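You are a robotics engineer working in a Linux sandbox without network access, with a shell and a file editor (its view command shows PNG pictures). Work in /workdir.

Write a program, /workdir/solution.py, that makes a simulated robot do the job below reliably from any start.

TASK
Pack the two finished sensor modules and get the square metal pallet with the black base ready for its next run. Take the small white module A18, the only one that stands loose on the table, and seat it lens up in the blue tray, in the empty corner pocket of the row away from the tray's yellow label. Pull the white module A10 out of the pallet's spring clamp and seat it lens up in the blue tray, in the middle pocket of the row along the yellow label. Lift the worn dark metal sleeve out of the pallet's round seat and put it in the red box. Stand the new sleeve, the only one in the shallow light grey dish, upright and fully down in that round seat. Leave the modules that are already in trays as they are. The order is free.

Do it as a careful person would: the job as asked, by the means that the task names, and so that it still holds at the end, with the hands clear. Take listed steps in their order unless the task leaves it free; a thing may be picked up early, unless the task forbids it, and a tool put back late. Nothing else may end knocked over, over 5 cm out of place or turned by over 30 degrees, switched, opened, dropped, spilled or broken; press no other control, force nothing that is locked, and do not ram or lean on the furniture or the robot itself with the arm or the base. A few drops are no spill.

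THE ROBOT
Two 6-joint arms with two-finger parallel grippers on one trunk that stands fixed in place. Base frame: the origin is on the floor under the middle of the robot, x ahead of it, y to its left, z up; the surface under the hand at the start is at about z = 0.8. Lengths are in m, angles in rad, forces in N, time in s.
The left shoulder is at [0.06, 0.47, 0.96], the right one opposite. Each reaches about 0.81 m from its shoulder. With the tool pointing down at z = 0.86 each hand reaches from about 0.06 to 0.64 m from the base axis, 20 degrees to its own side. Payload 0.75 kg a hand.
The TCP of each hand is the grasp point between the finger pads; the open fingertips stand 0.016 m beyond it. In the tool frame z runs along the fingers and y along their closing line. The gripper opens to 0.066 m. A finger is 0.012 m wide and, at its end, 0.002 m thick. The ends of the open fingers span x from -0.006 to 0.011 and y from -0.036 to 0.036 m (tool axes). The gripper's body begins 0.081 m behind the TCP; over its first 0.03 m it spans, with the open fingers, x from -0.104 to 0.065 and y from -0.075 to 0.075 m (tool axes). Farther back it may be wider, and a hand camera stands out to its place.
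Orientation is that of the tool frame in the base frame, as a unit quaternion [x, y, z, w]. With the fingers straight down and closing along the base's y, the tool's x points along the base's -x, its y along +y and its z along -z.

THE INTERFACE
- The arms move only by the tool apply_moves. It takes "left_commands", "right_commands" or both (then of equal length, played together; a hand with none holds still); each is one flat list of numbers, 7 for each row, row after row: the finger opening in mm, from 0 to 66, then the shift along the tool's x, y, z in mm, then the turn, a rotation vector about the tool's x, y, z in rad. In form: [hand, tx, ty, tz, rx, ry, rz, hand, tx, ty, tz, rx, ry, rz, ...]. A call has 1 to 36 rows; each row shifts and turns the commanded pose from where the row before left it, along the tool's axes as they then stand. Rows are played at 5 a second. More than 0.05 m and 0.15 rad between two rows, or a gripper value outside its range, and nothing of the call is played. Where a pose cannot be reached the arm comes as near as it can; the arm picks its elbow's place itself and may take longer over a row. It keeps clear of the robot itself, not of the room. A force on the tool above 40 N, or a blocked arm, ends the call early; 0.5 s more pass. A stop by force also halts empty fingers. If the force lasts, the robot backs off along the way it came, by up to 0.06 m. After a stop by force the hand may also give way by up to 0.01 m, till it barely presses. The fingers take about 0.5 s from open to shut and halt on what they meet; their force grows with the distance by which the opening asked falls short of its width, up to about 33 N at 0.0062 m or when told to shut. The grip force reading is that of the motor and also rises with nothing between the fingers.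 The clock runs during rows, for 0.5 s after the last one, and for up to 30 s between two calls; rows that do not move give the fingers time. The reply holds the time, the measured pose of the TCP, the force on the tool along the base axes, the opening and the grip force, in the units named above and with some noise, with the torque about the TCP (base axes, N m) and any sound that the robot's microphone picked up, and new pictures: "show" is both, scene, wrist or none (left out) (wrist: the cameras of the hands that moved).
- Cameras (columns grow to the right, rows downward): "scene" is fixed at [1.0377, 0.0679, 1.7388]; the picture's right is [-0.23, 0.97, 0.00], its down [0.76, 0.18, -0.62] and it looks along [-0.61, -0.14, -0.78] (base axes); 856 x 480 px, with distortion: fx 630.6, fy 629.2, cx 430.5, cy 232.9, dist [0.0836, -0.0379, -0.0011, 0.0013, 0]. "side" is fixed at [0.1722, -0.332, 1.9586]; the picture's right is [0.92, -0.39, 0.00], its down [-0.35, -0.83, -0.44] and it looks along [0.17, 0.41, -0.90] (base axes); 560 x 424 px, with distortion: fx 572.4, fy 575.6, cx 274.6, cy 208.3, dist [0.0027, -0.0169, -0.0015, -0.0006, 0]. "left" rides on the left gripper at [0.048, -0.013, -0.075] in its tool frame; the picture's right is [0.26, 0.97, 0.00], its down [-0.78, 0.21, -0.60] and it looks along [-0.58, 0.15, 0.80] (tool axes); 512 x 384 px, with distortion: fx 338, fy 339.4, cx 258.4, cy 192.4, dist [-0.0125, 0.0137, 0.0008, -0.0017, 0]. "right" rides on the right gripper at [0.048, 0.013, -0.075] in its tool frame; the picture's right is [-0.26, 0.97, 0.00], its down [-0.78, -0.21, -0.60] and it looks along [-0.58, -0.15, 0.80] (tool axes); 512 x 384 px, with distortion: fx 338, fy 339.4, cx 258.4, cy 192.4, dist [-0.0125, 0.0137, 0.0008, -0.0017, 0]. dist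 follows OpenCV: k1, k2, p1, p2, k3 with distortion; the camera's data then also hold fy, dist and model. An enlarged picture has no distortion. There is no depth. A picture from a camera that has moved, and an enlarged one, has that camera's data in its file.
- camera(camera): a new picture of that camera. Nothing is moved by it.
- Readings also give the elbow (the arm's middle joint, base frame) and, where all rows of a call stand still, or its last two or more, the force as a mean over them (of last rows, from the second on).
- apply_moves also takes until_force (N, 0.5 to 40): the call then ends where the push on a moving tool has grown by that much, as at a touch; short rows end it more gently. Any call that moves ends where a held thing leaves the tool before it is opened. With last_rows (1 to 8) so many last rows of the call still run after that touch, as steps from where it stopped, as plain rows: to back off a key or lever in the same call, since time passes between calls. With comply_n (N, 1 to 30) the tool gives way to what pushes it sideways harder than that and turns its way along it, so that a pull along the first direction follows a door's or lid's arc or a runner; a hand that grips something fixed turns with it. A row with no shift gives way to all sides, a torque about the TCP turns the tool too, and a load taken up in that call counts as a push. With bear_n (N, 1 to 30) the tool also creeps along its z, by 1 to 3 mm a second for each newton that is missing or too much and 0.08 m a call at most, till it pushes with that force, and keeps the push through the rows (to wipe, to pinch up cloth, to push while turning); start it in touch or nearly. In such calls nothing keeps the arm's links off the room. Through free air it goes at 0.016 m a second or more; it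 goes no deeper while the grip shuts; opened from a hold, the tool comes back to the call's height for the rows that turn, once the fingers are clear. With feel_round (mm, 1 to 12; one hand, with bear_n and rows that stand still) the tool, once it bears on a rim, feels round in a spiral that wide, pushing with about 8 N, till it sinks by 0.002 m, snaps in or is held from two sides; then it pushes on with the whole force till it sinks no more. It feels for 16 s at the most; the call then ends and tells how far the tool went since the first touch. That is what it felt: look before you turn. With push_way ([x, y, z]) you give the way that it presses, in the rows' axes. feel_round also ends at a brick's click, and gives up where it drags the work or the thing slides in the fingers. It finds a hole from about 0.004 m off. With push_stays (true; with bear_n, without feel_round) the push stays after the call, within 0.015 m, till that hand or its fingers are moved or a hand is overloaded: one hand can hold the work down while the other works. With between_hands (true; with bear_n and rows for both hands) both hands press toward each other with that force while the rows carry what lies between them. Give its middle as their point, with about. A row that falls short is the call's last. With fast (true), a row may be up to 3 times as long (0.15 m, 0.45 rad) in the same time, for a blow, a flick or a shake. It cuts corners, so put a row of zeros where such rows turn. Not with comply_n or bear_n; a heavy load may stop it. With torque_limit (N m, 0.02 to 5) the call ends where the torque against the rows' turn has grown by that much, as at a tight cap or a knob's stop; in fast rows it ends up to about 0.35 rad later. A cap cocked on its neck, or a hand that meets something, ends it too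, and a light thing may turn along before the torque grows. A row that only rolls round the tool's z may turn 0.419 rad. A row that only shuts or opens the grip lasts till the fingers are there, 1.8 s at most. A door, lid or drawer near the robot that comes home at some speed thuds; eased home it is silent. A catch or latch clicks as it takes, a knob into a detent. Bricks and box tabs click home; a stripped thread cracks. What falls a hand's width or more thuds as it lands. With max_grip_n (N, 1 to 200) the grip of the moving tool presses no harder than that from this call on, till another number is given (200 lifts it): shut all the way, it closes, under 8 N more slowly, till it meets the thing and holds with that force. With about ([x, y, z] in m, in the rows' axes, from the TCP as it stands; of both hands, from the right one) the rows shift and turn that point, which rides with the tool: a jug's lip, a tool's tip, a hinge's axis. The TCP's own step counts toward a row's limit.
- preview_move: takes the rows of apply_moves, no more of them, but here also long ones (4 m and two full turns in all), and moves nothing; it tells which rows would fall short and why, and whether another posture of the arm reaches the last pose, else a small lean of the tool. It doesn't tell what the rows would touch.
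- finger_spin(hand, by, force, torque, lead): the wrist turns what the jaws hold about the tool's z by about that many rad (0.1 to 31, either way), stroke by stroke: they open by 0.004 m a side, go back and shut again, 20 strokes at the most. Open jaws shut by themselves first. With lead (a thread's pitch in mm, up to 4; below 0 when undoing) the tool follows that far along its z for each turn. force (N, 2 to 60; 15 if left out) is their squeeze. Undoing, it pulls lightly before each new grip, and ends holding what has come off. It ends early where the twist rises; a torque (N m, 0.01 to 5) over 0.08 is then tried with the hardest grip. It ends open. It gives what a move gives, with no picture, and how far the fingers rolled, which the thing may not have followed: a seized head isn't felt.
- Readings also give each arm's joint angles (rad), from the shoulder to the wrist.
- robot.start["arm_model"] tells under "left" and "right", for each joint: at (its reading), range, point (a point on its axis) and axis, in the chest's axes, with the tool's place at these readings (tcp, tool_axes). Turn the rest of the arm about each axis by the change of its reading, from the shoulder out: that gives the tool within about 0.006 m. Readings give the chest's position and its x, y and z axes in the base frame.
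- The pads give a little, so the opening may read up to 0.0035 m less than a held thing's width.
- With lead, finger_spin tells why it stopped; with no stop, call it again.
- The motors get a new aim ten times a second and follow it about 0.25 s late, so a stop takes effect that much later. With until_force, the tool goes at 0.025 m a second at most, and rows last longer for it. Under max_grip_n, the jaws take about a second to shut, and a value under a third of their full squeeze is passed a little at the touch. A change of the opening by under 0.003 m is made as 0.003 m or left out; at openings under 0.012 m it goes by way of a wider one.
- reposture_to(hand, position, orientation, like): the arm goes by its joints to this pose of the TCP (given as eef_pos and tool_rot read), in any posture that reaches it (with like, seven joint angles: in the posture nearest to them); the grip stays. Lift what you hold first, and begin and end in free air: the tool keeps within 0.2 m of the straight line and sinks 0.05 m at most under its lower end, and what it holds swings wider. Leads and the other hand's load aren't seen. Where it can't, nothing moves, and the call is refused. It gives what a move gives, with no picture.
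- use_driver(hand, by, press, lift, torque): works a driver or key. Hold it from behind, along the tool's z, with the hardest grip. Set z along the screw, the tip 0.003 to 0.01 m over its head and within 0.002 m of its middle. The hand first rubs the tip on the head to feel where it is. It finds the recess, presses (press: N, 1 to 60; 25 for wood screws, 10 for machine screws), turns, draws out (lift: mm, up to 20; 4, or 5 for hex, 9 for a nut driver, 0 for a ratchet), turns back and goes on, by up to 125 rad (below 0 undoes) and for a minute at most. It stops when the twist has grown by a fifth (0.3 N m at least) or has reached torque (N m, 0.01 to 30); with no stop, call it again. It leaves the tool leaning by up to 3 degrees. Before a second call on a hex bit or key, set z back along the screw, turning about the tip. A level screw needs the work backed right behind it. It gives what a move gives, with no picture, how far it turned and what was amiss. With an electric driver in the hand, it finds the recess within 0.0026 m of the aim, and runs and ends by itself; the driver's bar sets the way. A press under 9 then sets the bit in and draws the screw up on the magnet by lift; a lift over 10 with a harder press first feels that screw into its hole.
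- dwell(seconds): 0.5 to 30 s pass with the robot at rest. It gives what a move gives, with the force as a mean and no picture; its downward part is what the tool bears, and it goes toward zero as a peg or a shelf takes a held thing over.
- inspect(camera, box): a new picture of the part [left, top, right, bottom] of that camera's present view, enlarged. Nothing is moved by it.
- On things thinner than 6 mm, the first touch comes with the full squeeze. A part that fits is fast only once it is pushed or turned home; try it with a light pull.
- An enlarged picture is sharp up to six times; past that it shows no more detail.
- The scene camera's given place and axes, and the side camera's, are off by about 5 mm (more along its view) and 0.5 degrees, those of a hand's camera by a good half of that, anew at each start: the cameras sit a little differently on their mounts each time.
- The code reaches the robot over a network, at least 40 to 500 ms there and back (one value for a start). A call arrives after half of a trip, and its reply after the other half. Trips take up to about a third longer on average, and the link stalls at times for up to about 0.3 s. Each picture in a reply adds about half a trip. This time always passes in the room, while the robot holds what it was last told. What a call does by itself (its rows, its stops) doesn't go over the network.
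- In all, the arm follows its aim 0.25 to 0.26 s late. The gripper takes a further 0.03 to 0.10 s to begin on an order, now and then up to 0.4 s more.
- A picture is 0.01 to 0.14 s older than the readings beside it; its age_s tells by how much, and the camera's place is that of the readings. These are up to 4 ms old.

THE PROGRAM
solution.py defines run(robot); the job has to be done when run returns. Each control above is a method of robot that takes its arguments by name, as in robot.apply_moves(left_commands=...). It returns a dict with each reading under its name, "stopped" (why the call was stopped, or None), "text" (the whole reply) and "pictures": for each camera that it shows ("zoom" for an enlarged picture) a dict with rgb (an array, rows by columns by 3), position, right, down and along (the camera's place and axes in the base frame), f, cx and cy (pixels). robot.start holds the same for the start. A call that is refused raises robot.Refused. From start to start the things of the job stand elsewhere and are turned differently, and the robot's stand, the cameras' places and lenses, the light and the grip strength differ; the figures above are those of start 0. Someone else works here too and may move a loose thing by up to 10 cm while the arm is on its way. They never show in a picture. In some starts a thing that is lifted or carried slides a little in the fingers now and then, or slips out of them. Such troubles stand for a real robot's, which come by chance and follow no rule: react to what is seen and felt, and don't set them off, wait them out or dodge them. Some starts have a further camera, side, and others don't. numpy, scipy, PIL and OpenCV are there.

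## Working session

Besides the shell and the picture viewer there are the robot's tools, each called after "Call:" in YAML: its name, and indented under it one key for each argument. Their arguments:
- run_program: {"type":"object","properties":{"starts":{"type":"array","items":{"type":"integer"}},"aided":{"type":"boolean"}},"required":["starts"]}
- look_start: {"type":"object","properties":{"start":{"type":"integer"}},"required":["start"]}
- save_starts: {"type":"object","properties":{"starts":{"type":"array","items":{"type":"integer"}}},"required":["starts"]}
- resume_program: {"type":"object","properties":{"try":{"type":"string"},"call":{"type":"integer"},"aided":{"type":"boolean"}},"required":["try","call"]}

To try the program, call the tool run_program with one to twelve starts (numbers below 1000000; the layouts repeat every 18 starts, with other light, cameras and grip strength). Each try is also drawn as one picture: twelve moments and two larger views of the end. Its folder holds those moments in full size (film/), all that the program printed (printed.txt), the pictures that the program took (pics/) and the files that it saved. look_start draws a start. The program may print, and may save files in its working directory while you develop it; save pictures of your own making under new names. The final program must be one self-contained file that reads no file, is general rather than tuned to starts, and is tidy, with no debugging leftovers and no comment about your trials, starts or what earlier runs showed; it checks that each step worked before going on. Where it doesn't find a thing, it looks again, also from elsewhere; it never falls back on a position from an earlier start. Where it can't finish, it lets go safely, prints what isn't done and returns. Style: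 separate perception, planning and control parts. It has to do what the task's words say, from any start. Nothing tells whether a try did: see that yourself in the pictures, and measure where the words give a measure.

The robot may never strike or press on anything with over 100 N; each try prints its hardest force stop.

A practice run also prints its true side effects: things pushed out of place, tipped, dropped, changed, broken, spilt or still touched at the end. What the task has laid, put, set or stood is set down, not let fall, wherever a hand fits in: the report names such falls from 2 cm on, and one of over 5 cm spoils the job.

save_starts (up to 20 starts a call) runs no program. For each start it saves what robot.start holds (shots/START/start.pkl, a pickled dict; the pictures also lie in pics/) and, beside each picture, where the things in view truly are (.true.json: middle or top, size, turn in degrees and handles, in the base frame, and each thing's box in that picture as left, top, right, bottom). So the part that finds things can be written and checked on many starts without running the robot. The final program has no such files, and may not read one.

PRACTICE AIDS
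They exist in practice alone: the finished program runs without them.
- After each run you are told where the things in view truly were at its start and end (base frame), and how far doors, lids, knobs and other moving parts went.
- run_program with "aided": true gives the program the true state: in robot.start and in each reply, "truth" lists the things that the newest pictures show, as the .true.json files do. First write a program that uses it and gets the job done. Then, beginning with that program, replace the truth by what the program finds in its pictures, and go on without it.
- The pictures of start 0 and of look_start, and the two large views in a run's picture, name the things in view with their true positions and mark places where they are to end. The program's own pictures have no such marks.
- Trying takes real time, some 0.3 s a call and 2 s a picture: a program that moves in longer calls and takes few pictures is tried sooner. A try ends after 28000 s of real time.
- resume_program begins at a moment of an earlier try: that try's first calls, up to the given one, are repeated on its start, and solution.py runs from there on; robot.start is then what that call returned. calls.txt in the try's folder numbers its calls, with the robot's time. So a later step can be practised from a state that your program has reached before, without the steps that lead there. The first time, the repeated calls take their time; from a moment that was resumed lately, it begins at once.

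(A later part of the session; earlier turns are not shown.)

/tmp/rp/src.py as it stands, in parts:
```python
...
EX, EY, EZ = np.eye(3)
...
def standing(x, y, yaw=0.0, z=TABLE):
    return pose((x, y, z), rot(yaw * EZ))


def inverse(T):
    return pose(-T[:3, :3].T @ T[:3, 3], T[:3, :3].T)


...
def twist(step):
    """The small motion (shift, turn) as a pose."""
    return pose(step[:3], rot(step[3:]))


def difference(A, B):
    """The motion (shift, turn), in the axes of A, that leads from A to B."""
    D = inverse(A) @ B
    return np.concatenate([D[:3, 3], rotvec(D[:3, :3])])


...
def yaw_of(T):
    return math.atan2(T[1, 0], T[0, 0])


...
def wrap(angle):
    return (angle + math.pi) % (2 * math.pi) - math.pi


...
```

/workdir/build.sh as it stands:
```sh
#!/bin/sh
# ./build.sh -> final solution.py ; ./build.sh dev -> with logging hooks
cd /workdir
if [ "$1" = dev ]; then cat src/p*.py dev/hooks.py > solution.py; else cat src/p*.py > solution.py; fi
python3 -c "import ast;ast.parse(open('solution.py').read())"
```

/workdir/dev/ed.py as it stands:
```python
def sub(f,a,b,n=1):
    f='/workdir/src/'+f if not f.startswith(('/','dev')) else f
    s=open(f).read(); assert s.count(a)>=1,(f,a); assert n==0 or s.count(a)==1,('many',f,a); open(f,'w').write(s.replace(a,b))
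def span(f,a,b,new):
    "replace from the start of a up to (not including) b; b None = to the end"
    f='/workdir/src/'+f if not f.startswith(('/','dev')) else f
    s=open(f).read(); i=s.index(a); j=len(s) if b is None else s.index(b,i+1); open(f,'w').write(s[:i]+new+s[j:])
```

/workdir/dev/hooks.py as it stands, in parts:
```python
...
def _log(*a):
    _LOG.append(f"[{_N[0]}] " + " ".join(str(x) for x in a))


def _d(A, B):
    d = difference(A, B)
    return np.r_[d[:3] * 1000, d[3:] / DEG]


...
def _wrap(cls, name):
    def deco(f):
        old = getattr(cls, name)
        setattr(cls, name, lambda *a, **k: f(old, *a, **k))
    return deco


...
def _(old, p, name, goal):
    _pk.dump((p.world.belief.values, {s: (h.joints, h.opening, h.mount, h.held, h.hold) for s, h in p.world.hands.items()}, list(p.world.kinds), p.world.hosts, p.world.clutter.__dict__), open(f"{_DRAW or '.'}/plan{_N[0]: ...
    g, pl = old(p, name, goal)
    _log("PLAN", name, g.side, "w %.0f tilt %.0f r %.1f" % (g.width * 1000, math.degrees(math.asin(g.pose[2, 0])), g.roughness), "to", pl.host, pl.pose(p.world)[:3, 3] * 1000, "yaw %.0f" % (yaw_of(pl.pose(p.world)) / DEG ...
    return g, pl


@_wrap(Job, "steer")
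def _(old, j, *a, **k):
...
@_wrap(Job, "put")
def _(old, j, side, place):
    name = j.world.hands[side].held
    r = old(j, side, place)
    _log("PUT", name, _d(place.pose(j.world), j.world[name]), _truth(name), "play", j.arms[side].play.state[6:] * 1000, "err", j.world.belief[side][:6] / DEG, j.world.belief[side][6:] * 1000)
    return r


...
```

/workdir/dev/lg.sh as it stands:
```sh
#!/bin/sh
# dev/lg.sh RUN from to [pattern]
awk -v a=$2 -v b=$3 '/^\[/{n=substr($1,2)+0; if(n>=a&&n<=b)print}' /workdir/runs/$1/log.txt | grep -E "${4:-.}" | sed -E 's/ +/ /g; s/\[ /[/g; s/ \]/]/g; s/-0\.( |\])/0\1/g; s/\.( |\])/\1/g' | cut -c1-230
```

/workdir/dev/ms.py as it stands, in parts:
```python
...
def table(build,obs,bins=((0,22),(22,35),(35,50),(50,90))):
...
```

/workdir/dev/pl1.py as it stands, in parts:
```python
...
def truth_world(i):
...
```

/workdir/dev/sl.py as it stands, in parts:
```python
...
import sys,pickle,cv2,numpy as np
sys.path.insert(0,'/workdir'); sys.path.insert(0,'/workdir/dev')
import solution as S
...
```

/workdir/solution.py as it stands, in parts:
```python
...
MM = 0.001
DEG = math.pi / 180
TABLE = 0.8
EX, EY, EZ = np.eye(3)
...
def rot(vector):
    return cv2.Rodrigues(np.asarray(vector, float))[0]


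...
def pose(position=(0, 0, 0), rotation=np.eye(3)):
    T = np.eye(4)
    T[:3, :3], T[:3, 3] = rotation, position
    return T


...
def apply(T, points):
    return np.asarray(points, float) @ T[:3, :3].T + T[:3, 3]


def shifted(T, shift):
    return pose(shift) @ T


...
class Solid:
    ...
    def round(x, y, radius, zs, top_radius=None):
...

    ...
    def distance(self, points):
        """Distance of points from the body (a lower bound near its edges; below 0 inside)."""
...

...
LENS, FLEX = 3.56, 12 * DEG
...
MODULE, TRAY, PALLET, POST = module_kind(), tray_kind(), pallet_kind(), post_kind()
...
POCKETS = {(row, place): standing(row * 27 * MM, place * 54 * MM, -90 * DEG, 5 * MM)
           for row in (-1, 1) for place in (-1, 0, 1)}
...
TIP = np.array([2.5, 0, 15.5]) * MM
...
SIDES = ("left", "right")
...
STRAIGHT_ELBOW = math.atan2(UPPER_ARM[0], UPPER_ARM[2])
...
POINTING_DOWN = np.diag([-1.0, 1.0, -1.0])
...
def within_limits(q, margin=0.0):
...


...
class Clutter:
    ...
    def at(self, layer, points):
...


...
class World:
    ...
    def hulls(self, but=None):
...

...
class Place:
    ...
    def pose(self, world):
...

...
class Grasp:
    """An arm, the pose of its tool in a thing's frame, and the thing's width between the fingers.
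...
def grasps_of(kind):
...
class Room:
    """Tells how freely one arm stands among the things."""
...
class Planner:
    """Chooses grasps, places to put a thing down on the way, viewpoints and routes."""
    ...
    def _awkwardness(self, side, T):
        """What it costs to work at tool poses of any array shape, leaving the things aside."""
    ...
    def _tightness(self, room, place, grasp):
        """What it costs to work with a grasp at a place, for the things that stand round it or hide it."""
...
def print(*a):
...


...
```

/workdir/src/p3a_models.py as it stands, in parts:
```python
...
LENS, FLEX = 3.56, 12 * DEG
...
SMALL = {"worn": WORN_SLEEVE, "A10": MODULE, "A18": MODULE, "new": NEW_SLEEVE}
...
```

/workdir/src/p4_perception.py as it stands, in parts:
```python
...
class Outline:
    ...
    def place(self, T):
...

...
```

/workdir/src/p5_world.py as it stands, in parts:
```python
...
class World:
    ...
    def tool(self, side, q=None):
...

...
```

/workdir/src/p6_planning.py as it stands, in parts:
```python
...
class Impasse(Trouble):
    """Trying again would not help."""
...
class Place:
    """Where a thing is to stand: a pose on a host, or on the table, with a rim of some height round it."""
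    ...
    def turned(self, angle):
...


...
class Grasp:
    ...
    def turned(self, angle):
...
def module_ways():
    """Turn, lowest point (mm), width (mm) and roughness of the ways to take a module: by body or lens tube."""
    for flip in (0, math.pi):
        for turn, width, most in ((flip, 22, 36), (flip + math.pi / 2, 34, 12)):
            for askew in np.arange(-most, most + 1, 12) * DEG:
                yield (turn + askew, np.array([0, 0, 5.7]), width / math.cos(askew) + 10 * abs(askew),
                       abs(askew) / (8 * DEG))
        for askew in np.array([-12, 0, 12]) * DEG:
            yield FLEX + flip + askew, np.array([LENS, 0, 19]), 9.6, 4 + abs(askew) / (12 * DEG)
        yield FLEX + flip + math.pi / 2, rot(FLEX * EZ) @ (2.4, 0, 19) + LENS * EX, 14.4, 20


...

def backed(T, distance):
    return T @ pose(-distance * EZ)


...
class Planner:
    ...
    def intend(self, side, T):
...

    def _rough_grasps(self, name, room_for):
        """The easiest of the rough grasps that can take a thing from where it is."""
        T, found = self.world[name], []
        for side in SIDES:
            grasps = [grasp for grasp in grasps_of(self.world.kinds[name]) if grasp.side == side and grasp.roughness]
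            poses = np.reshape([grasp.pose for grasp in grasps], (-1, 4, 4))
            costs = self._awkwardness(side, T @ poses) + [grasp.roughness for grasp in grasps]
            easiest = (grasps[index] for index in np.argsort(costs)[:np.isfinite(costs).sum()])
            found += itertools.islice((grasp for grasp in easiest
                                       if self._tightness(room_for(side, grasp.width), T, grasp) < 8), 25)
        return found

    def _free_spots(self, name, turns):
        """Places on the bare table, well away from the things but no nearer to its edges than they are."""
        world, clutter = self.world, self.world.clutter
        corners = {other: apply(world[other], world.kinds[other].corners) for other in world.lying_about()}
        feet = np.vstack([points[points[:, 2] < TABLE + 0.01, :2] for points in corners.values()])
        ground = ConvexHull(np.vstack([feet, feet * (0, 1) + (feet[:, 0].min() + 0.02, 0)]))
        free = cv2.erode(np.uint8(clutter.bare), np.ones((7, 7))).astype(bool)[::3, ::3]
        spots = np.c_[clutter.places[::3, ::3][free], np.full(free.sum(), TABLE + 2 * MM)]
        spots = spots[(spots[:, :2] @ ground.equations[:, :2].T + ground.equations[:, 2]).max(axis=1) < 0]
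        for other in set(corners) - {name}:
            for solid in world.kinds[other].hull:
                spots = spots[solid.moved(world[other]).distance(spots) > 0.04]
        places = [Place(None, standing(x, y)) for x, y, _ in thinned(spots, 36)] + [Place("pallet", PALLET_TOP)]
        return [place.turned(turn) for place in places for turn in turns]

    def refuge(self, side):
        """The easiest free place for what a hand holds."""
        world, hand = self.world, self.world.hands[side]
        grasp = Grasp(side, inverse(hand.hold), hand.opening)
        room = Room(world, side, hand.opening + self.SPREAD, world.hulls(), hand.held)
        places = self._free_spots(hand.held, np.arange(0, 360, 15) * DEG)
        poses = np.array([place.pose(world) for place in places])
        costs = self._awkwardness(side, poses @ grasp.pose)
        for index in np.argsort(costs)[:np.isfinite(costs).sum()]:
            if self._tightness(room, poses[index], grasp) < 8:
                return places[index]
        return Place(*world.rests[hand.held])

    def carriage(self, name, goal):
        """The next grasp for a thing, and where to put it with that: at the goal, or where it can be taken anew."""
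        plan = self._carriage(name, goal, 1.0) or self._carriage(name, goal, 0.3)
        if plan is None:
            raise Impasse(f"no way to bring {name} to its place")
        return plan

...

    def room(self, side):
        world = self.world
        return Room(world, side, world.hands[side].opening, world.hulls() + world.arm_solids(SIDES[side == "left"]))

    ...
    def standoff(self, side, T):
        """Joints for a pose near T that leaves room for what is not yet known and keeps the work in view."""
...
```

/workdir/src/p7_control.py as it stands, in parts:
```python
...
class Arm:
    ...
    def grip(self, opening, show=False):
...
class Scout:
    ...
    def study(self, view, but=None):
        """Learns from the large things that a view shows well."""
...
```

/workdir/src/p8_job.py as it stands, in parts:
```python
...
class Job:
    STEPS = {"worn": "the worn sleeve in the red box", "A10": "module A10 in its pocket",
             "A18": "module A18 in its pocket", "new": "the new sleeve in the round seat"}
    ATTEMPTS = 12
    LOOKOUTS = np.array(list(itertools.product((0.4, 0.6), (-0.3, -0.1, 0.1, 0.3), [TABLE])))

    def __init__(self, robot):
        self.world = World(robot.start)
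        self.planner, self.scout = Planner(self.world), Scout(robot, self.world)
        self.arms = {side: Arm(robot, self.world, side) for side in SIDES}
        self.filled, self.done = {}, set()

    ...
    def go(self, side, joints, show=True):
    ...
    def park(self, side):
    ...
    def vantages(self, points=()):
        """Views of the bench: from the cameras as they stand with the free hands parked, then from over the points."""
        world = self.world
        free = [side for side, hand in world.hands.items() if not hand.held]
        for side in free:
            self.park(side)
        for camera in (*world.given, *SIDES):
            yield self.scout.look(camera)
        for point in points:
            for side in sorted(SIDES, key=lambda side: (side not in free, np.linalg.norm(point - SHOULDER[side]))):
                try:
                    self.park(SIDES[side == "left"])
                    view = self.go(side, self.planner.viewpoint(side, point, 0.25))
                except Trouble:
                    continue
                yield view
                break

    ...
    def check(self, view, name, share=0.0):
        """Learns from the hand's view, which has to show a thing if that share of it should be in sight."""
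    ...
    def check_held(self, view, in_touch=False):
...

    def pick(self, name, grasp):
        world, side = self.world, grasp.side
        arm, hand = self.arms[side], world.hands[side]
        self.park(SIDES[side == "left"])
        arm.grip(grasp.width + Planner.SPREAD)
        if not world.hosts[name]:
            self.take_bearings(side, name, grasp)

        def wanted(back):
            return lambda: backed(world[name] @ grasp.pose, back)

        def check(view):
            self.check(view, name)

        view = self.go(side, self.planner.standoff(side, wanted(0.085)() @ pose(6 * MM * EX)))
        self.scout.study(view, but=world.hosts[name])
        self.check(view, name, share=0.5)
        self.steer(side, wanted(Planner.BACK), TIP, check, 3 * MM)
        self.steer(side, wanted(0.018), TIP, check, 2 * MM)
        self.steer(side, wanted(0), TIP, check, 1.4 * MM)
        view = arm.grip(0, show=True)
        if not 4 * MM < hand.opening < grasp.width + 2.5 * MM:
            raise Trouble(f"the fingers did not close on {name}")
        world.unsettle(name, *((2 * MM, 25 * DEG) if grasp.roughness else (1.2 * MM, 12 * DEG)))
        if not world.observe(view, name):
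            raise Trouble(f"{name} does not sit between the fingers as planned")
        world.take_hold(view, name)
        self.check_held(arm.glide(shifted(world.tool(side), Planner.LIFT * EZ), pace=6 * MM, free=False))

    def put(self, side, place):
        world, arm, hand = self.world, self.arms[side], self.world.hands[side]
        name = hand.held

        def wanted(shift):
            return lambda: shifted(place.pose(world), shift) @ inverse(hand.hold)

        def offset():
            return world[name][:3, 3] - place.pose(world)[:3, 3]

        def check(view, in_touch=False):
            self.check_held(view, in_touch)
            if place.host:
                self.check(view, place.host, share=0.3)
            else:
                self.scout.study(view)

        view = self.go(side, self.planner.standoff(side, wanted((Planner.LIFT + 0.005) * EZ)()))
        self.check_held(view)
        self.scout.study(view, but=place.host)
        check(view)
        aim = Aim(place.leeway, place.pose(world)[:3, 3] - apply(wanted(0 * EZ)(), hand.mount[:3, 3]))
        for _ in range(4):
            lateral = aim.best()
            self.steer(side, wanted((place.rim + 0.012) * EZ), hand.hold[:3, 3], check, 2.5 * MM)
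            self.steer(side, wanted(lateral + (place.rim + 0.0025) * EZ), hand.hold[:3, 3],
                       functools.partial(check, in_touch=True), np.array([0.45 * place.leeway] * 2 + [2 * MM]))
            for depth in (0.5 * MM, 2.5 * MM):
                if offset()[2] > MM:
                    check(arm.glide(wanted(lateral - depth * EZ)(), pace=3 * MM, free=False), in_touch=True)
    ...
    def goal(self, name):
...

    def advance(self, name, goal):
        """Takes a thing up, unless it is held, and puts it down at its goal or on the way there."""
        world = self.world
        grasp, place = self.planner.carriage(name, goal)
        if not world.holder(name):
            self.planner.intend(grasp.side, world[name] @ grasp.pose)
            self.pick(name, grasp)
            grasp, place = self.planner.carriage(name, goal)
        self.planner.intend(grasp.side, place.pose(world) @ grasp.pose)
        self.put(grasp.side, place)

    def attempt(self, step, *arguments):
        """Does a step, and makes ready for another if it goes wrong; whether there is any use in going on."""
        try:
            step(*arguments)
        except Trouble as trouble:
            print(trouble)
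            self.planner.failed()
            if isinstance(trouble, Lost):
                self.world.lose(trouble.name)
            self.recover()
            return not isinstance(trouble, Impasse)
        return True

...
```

```bash
cd /workdir; ./build.sh; cd dev; cat > cov3.py <<'E'
from pl1 import *
import solution as S
def fam():
    F={}
    F['now']=[g for g in grasps_of(MODULE) if g.roughness<15]
    def mk(ways,tilts):
        out=[]
        for side,(turn,low,width),t in itertools.product(SIDES,ways,tilts):
            R=rot(turn*EZ)@rot(t*EY)@POINTING_DOWN
            tip=(np.array(low)+5*abs(math.sin(t))*EZ)*MM
            out.append(Grasp(side,pose(tip-R@TIP,R),width*MM))
        return out
    F['lens']=mk([(t,(LENS,0,20),16) for t in np.arange(0,360,10)*DEG],np.arange(-60,61,5)*DEG)
    return F
if __name__=='__main__':
  F=fam(); R=[]
  for i in range(int(sys.argv[1]),18,2):
    w,v=truth_world(i); P=Planner(w); T0=w['A18'].copy(); rng=np.random.default_rng(i); k=0
    w.belief.values['A10']=w['tray']@POCKETS[-1,0]
    while k<16:
        a,d=rng.uniform(0,2*np.pi),rng.uniform(.05,.1); T=shifted(T0,(d*np.cos(a),d*np.sin(a),0))
        pts=apply(T,MODULE.corners)
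        if min(s.distance(pts*(1,1,0)+(0,0,TABLE+.002)).min() for s in w.hulls('A18'))<.008 or w.clutter.at(w.clutter.heights,T[None,:3,3])[0]>.02: continue
        k+=1; o={}
        for tag,f,margin,caution in (('now','now',.36,1),('now.3','now',.36,.3),('el','now',.18,.3),('lens','lens',.36,.3),('lensel','lens',.18,.3)):
            S.in_reach=lambda q: within_limits(q,0.02)&(q[...,2]>STRAIGHT_ELBOW+margin)
            best=99
            for side in SIDES:
                gs=[g for g in F[f] if g.side==side]; c=P._awkwardness(side,T@np.array([g.pose for g in gs])); rooms={}
                for j in np.argsort(c):
                    if c[j]>=best: break
                    g=gs[j]; r=rooms.get(g.width) or rooms.setdefault(g.width,Room(w,side,g.width+.013,w.hulls('A18'),'A18',caution,.013))
                    best=min(best,c[j]+P._tightness(r,T,g))
            o[tag]=best
            if tag=='now' and best<12: break
        R.append((i,T,o))
  pickle.dump(R,open(f'/tmp/c3_{sys.argv[1]}.pkl','wb'))
E
(python3 cov3.py 0 & python3 cov3.py 1; wait); python3 - <<'E'
import pickle,numpy as np
R=sorted(pickle.load(open('/tmp/c3_0.pkl','rb'))+pickle.load(open('/tmp/c3_1.pkl','rb')),key=lambda r:r[0])
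for t in ('now','now.3','el','lens','lensel'): print(t,sum(o.get(t,0)>=99 and o['now']>=99 for _,_,o in R),end='; ')
print(len(R), 'hard', sum(12<o['now']<99 for _,_,o in R))
for i,T,o in R:
    if o.get('now.3',0)>=99: print(i,(T[:2,3]*1000).round().astype(int),*('%.0f'%o[t] for t in ('el','lens','lensel')),end=' | ')
E
```

```text
now 35; now.3 32; el 32; lens 13; lensel 13; 288 hard 0
0 [596 -71] 99 8 8 | 0 [614 -89] 99 99 99 | 0 [663 -33] 99 99 99 | 0 [626 -58] 99 10 10 | 0 [602 -68] 99 9 9 | 1 [686  18] 99 99 99 | 7 [612 -27] 99 5 5 | 7 [693  36] 99 99 99 | 7 [623 -37] 99 7 7 | 7 [692  30] 99 99 99 | 7 [676  50] 99 9 9 | 7 [661  37] 99 11 11 | 7 [630 -18] 99 6 6 | 7 [592 126] 99 9 9 | 7 [667  75] 99 6 6 | 7 [667  58] 99 8 8 | 7 [630 -30] 99 6 6 | 7 [681  22] 99 99 99 | 7 [662  21] 99 99 99 | 8 [624 -68] 99 99 99 | 8 [604 -83] 99 7 7 | 8 [625 -47] 99 6 6 | 11 [715 -79] 99 99 99 | 11 [715 -88] 99 9 9 | 11 [ 695 -198] 99 2 2 | 11 [ 739 -109] 99 99 99 | 15 [736 -95] 99 99 99 | 15 [697 -78] 99 7 7 | 15 [707 -89] 99 7 7 | 15 [729 -92] 99 99 99 | 16 [647 -19] 99 99 99 | 17 [ 688 -190] 99 5 5 | 
```

```bash
cd /workdir; for s in 45 47; do n=$(grep "not settle" runs/016_start$s/log.txt | sed 's/].*//;s/\[//'); echo "== $s $n"; dev/lg.sh 016_start$s 0 $n PLAN | tail -1; dev/lg.sh 016_start$s $((n-8)) $n 'bend|STEER|held|TRUTH' | sed -E 's/dq \[[^]]*\] //; s/held .* true/true/; s/bend //' | cut -c1-100; done; dev/lg.sh 016_start53 0 200 'TRUTH pk18'
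```

```text
== 45 76
[64] PLAN A18 right w 22 tilt -30 r 0.0 to tray [388 -119.3 804.6] yaw -90
[68] 0.83 miss [-1.3 -9.7 12.7 2.8 -13.2 0.3] mm [-0.1 0.3 -2.5]
[68] STEER 1 miss [-0.6 0.5 -2.7]
[69] 0.73 miss [-1.2 -4.3 8 -4.4 -8.2 6.4] mm [-1.1 0.8 -0.5]
[69] STEER 1 miss [-1.2 1.2 0.3]
[70] 0.67 miss [-0.3 3.5 -0.3 -4.5 -2 4.7] mm [-0.8 0.3 1.9]
[71] 0.68 miss [2.8 0.3 -6.3 -9.2 4.5 7.2] mm [0.1 -0.9 -1.9]
[72] 0.68 miss [1 -1.6 -2.1 0.7 0.2 -2.8] mm [0.4 -0.9 -1.9]
[73] 0.69 miss [-0.4 -3.9 -2.5 1.9 0.5 -3.8] mm [-0.4 -0.7 -3.6]
[74] 0.69 miss [-1.2 -5.3 -0.7 2.4 4 -4.1] mm [-0.4 0.3 -3.4]
[75] 0.69 miss [-0.1 -5.2 1.1 0.8 1.5 1.4] mm [0 0 -2.9]
[76] 0.69 miss [0.8 -4 -4.1 2 -1.2 -1.1] mm [0 -1.7 -4.4]
== 47 63
[41] PLAN A10 right w 33 tilt -0 r 0.0 to tray [379.5 -270.4 804.6] yaw -90
[55] 1.79 miss [1 17 1.3 -0.5 -2.8 1.9] mm [2 0.9 6.8]
[55] true [3 1 17] tilt 3
[56] 1.77 miss [1.7 0.7 -3.1 -2.1 -0.9 1.5] mm [-0.9 -1 -0.5]
[56] true [-1 -1 29] tilt 2
[56] STEER 1 miss [-1.1 -0.8 -0.4]
[57] 1.78 miss [0.7 5.5 -4.7 -2 0.8 2.5] mm [-0.9 -0.5 1]
[57] true [-1 -1 20] tilt 2
[58] 1.78 miss [-3.1 5 -2.9 3.4 -1.2 -10.1] mm [-1 0.2 1.2]
[58] true [-1 0 20] tilt 2
[59] 1.78 miss [-3.8 3.4 -2.9 3.8 -3.4 -8.4] mm [-1.7 0 0.6]
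[59] true [-2 0 20] tilt 2
[60] 1.78 miss [2.1 4.9 -6 -2 3 4.3] mm [-0.7 -1 0.5]
[60] true [-1 -1 20] tilt 2
[61] 1.78 miss [-1.3 -2.2 -1.1 2.5 -2 -5.2] mm [-1 -0.5 -1.1]
[61] true [-1 -1 19] tilt 2
[62] 1.78 miss [-1.3 -1.2 2.6 1.5 2.9 -4.3] mm [1.1 1 0.2]
[62] true [1 0 20] tilt 2
[63] 1.78 miss [0.1 -7.9 6 -3.5 2.3 0.9] mm [1.3 1.4 -1.6]
[63] true [2 1 18] tilt 2
[89] TRUTH pk18 was held [482 -224 805] [482 -227 805] tilt None yaw -90.0
```

```bash
cd /workdir; python3 - <<'E'
import sys; sys.path.insert(0,'/workdir/dev')
from ed import *
span('p6_planning.py','''        yield FLEX + flip + math.pi / 2''','def backed','''

def grasps_from(ways):
    grasps = []
    for side, (turn, lowest, width, roughness), tilt in itertools.product(SIDES, ways, np.arange(-60, 61, 5) * DEG):
        R = rot(turn * EZ) @ rot(tilt * EY) @ POINTING_DOWN
        tip = (lowest + 5 * abs(math.sin(tilt)) * EZ) * MM
        grasps.append(Grasp(side, pose(tip - R @ TIP, R), width * MM, roughness))
    return grasps


MODULE_GRASPS, SLEEVE_GRASPS = grasps_from(module_ways()), grasps_from([(0, (0, 0, 10), 14.6, 0)])
# A pinch on the lens tube from any side may catch the flex cable, and so is not fit to carry a module high.
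PINCHES = grasps_from((FLEX + turn, (LENS, 0, 19.5), 14.6, 1 + 3 * math.sin(turn) ** 2)
                      for turn in np.arange(0, 360, 10) * DEG)


''')
span('p6_planning.py','    def _rough_grasps(','    def _free_spots','''    def _rooms(self, name, caution):
        """Gives, for a grasp of a thing, the room that its arm has with the fingers open."""
        rooms = functools.cache(lambda side, width: Room(
            self.world, side, width + self.SPREAD, self.world.hulls(name), name, caution, self.SPREAD))
        return lambda grasp: rooms(grasp.side, grasp.width)

    def _easiest(self, T, grasps, rooms, most):
        """For each arm, the easiest of the grasps that can take a thing at T."""
        found = []
        for side in SIDES:
            own = [grasp for grasp in grasps if grasp.side == side]
            costs = self._awkwardness(side, T @ np.array([grasp.pose for grasp in own])) + [g.roughness for g in own]
            easiest = (own[index] for index in np.argsort(costs)[:np.isfinite(costs).sum()])
            found += itertools.islice((grasp for grasp in easiest if self._tightness(rooms(grasp), T, grasp) < 8), most)
        return found

''')
sub('p6_planning.py','''        room = Room(world, side, hand.opening + self.SPREAD, world.hulls(), hand.held)
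''','''        room = self._rooms(hand.held, 1.0)(grasp)
''')
span('p6_planning.py','    def carriage(self, name, goal):','    def room(self, side):','''    def _cheapest(self, costs, known, tightness):
        """The first two legs of the cheapest way from place 0 to place 1, straight or with one stop; or None.

        A leg is a grasp, a place and a turn. Costs that are not `known` get their tightness added as needed.
        """
        while True:
            best = costs.min(axis=2)
            there, onward = best[:, :1] + best, best + best[:, 1:2] + self.DETOUR
            onward[:, 1] = 0
            totals = there.min(axis=0) + onward.min(axis=0)
            stop = 1 + totals[1:].argmin()
            if not np.isfinite(totals[stop]):
                return None
            first, second = there[:, stop].argmin(), onward[:, stop].argmin()
            legs = [(first, 0), (first, stop)] + [(second, stop), (second, 1)] * int(stop > 1)
            legs = [(g, p, costs[g, p].argmin()) for g, p in legs]
            if all(known[leg] for leg in legs):
                return legs[:2]
            for leg in legs:
                if not known[leg]:
                    costs[leg], known[leg] = costs[leg] + tightness(*leg), True

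    def carriage(self, name, goal):
        """The next grasp for a thing, and where to put it with that: at the goal, or where it can be taken anew."""
        return self._carriage(name, goal, 1.0) or self._carriage(name, goal, 0.3)

    def _carriage(self, name, goal, caution):
        world, kind, rooms = self.world, self.world.kinds[name], self._rooms(name, caution)
        grasps = [grasp for grasp in (MODULE_GRASPS if kind is MODULE else SLEEVE_GRASPS) if not grasp.roughness]
        holder = world.holder(name)
        if holder:
            grasps.insert(0, Grasp(holder.side, inverse(holder.hold), holder.opening))
        elif kind is MODULE and (caution < 1 or not world.hosts[name]):
            grasps += self._easiest(world[name], [grasp for grasp in MODULE_GRASPS if grasp.roughness], rooms, 25)
        places = [Place(None, world[name]), goal]
        places += self._free_spots(name, np.arange(0, 360, 30) * DEG if kind.period else [0])
        if kind.period:
            turns = np.array([(0, math.pi * (place is goal)) for place in places])
        else:
            turns = np.tile(np.arange(0, 360, 15) * DEG, (len(places), 1))
        poses = np.array([[place.turned(turn).pose(world) for turn in row] for place, row in zip(places, turns)])
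        costs = np.full((len(grasps),) + turns.shape, np.inf)
        for grasp, row in zip(grasps, costs):
            row[:2] = self._awkwardness(grasp.side, poses[:2] @ grasp.pose) + grasp.roughness
            if np.isfinite(row).any() or holder and grasp is grasps[0]:
                row[2:] = self._awkwardness(grasp.side, poses[2:] @ grasp.pose)
        costs[:, 1] *= 2.5 if goal.leeway < 3 * MM else 1
        known = np.zeros(costs.shape, bool)
        if holder:
            costs[1:, 0], costs[0, 0], known[0, 0] = np.inf, 0, True
        legs = self._cheapest(costs, known, lambda g, p, t: self._tightness(rooms(grasps[g]), poses[p, t], grasps[g]))
        if legs is None:
            return None
        taken, put = turns[legs[0][1:]], turns[legs[1][1:]]
        return grasps[legs[0][0]].turned(taken), places[legs[1][1]].turned(put - taken)

    def _free_shifts(self, name):
        """Short straight ways over the table along which a module touches nothing."""
        world = self.world
        start, solids = world[name][:3, 3] + 2 * MM * EZ, world.hulls(name)
        for length, angle in itertools.product((0.025, 0.05, 0.075, 0.1), np.arange(0, 360, 20) * DEG):
            shift = rot(angle * EZ) @ EX * length
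            way = start + np.linspace(0, 1, 11)[:, None] * shift
            gaps = np.min([solid.distance(way) for solid in solids], axis=0)
            if (gaps.min() > min(0.028, gaps[0] - 0.5 * MM) and gaps[-1] > 0.03
                    and world.clutter.at(world.clutter.heights, way[5:]).max() < 0.005):
                yield shift

    def haul(self, name):
        """A pinch for a module that no grasp reaches, and the tool's pose where it has come within reach; or None."""
        return self._haul(name, 1.0) or self._haul(name, 0.3)

    def _haul(self, name, caution):
        T, rooms = self.world[name], self._rooms(name, caution)
        pinches = self._easiest(T, PINCHES, rooms, 6)
        grasps, count = pinches + [grasp for grasp in MODULE_GRASPS if not grasp.roughness], len(pinches)
        poses = np.array([T, T] + [shifted(T, shift) @ standing(0, 0, turn, 0) for shift in self._free_shifts(name)
                                   for turn in np.arange(-40, 41, 20) * DEG])
        costs = np.array([self._awkwardness(g.side, poses @ g.pose) + g.roughness for g in grasps])[..., None]
        known = np.zeros(costs.shape, bool)
        costs[:count, 1], costs[count:, 0], costs[count:, 1], known[count:, 1] = np.inf, np.inf, 0, True

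        def tightness(g, p, _):
            passed = [T @ twist(difference(T, poses[p]) * share) for share in ((0.5, 1) if g < count else (1,))]
            return max(self._tightness(rooms(grasps[g]), place, grasps[g]) for place in passed)

        legs = self._cheapest(costs, known, tightness)
        return legs and (grasps[legs[0][0]], poses[legs[1][1]] @ grasps[legs[0][0]].pose)

''')
# ---- job
sub('p8_job.py','def pick(self, name, grasp):','def pick(self, name, grasp, lift=Planner.LIFT):')
sub('p8_job.py','''        self.park(SIDES[side == "left"])
        arm.grip(grasp.width''','''        self.planner.intend(side, world[name] @ grasp.pose)
        self.park(SIDES[side == "left"])
        arm.grip(grasp.width''')
sub('p8_job.py','shifted(world.tool(side), Planner.LIFT * EZ), pace','shifted(world.tool(side), lift * EZ), pace')
sub('p8_job.py','def put(self, side, place):','def put(self, side, place, straight=False):')
sub('p8_job.py','''        view = self.go(side, self.planner.standoff(side, wanted((Planner.LIFT + 0.005) * EZ)()))
        self.check_held(view)
        self.scout.study(view, but=place.host)
        check(view)
''','''        self.planner.intend(side, wanted(0 * EZ)())
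        if not straight:
            view = self.go(side, self.planner.standoff(side, wanted((Planner.LIFT + 0.005) * EZ)()))
            self.scout.study(view, but=place.host)
            check(view)
''')
span('p8_job.py','    def advance(self, name, goal):','    def attempt(','''    def haul(self, name):
        """Draws a module that stands out of reach of every grasp a little way along, just off the table."""
        world = self.world
        plan = SMALL[name] is MODULE and not world.holder(name) and not world.hosts[name] and self.planner.haul(name)
        if not plan:
            raise Impasse(f"there is no way to bring {name} to its place")
        pinch, end = plan
        self.pick(name, pinch, lift=0.01)
        T = end @ world.hands[pinch.side].hold
        self.put(pinch.side, Place(None, standing(*T[:2, 3], yaw_of(T))), straight=True)

    def advance(self, name, goal):
        """Takes a thing up, or puts it down at its goal or on the way there."""
        plan = self.planner.carriage(name, goal)
        if plan is None:
            self.haul(name)
        elif self.world.holder(name):
            self.put(plan[0].side, plan[1])
        else:
            self.pick(name, plan[0])

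''')
sub('p8_job.py','ATTEMPTS = 12','ATTEMPTS = 20')
sub('dev/hooks.py','''    g, pl = old(p, name, goal)
''','''    r = old(p, name, goal)
    if r is None: return _log("PLAN", name, "none")
    g, pl = r
''')
sub('dev/hooks.py','''def _(old, j, side, place):
    name = j.world.hands[side].held
    r = old(j, side, place)''','''def _(old, j, side, place, **k):
    name = j.world.hands[side].held
    r = old(j, side, place, **k)''')
sub('dev/hooks.py','''@_wrap(Job, "steer")''','''@_wrap(Planner, "haul")
def _(old, p, name):
    r = old(p, name)
    if r: _log("PLAN haul", r[0].side, "r %.1f tilt %.0f" % (r[0].roughness, math.degrees(math.asin(r[0].pose[2, 0]))), _d(p.world[name], r[1] @ inverse(r[0].pose)))
    return r


@_wrap(Job, "steer")''')
E
./build.sh; cd dev; cat > cov4.py <<'E'
from pl1 import *
R=pickle.load(open(f'/tmp/c3_{sys.argv[1]}.pkl','rb'))
if sys.argv[1]=='1': R+=[(7,standing(.651,.010,-100*DEG),{'now.3':99})]
else: R+=[(8,standing(.596,-.082,-140*DEG),{'now.3':99})]
last=None
for i,T,o in R:
    if o.get('now.3',0)<99: continue
    if i!=last: w,v=truth_world(i); P=Planner(w); w.belief.values['A10']=w['tray']@POCKETS[-1,0]; last=i
    w.belief.values['A18']=T; t0=time.time(); r=P.haul('A18'); s=''
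    if r:
        E=r[1]@inverse(r[0].pose); w.belief.values['A18']=E; pl=P.carriage('A18',Place('tray',POCKETS[1,-1],.004,.0015))
        s='%s r%.0f t%.0f -> %s %.0f %s'%(r[0].side[0],r[0].roughness,math.degrees(math.asin(r[0].pose[2,0])),((E-T)[:2,3]*1000).round().astype(int),wrap(yaw_of(E)-yaw_of(T))/DEG,'ok' if pl else 'NO')
    print(i,(T[:2,3]*1000).round().astype(int),s,'%.0fs'%(time.time()-t0),end=' | ',flush=True)
E
(python3 cov4.py 0 >/tmp/p0 & python3 cov4.py 1 >/tmp/p1; wait); cat /tmp/p0 /tmp/p1
```

```text
0 [596 -71] r r3 t-60 -> [-70  26] 40 ok 2s | 0 [614 -89]  1s | 0 [663 -33]  0s | 0 [626 -58]  1s | 0 [602 -68] r r3 t-55 -> [-75   0] 40 ok 2s | 8 [624 -68]  1s | 8 [604 -83] r r4 t50 -> [-37  65] 20 ok 2s | 8 [625 -47]  1s | 16 [647 -19]  0s | 8 [596 -82] r r4 t50 -> [-17  98] 40 ok 2s | 1 [686  18]  0s | 7 [612 -27] r r4 t45 -> [-25   0] 20 ok 5s | 7 [693  36]  0s | 7 [623 -37] r r4 t-50 -> [-38 -32] 20 ok 3s | 7 [692  30]  0s | 7 [676  50]  3s | 7 [661  37]  0s | 7 [630 -18] r r3 t45 -> [-38 -32] -20 ok 8s | 7 [592 126]  1s | 7 [667  75] l r4 t-40 -> [-19  16] -40 ok 8s | 7 [667  58] l r3 t-45 -> [-4 25] -20 ok 6s | 7 [630 -30] r r4 t-50 -> [-38 -32] 20 ok 5s | 7 [681  22]  0s | 7 [662  21]  0s | 11 [715 -79]  0s | 11 [715 -88] r r4 t-60 -> [-50 -87] -20 ok 1s | 11 [ 695 -198] r r3 t40 -> [-94  34] 20 ok 2s | 11 [ 739 -109]  0s | 15 [736 -95]  0s | 15 [697 -78] r r4 t-50 -> [-50 -87] -20 ok 1s | 15 [707 -89] r r4 t50 -> [-25 -43] -20 ok 2s | 15 [729 -92]  0s | 17 [ 688 -190]  3s | 7 [651  10] r r3 t-55 -> [-57 -48] -20 ok 4s | 
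```

```bash
cd /workdir && ls && cat build.sh && wc -l src/*.py dev/hooks.py && ./build.sh dev && wc -l solution.py && cat dev/sm.sh dev/lg.sh
```

```text
build.sh
dev
pics
runs
shots
solution.py
src
start0
tab.py
v
#!/bin/sh
# ./build.sh -> final solution.py ; ./build.sh dev -> with logging hooks
cd /workdir
if [ "$1" = dev ]; then cat src/p*.py dev/hooks.py > solution.py; else cat src/p*.py > solution.py; fi
python3 -c "import ast;ast.parse(open('solution.py').read())"
   133 src/p1_geometry.py
   104 src/p2_shape.py
   221 src/p3a_models.py
    66 src/p3b_kinematics.py
   394 src/p4_perception.py
   304 src/p5_world.py
   448 src/p6_planning.py
   254 src/p7_control.py
   321 src/p8_job.py
   233 dev/hooks.py
  2478 total
2478 solution.py
#!/bin/sh
# dev/sm.sh RUN [pattern]: summary of all starts of a run
for d in /workdir/runs/$1_start*; do echo "== ${d##*/} $(tail -1 $d/log.txt)"; grep -E "${2:-TRUTH|SLID|PRINT|TEXT|Error|Trouble}" $d/log.txt | sed -E 's/ +/ /g; s/\[ /[/g; s/ \]/]/g; s/-0\.( |\])/0\1/g; s/\.( |\])/\1/g' | cut -c1-${3:-130} | uniq -f1 | head -${4:-14}; done
#!/bin/sh
# dev/lg.sh RUN from to [pattern]
awk -v a=$2 -v b=$3 '/^\[/{n=substr($1,2)+0; if(n>=a&&n<=b)print}' /workdir/runs/$1/log.txt | grep -E "${4:-.}" | sed -E 's/ +/ /g; s/\[ /[/g; s/ \]/]/g; s/-0\.( |\])/0\1/g; s/\.( |\])/\1/g' | cut -c1-230
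```

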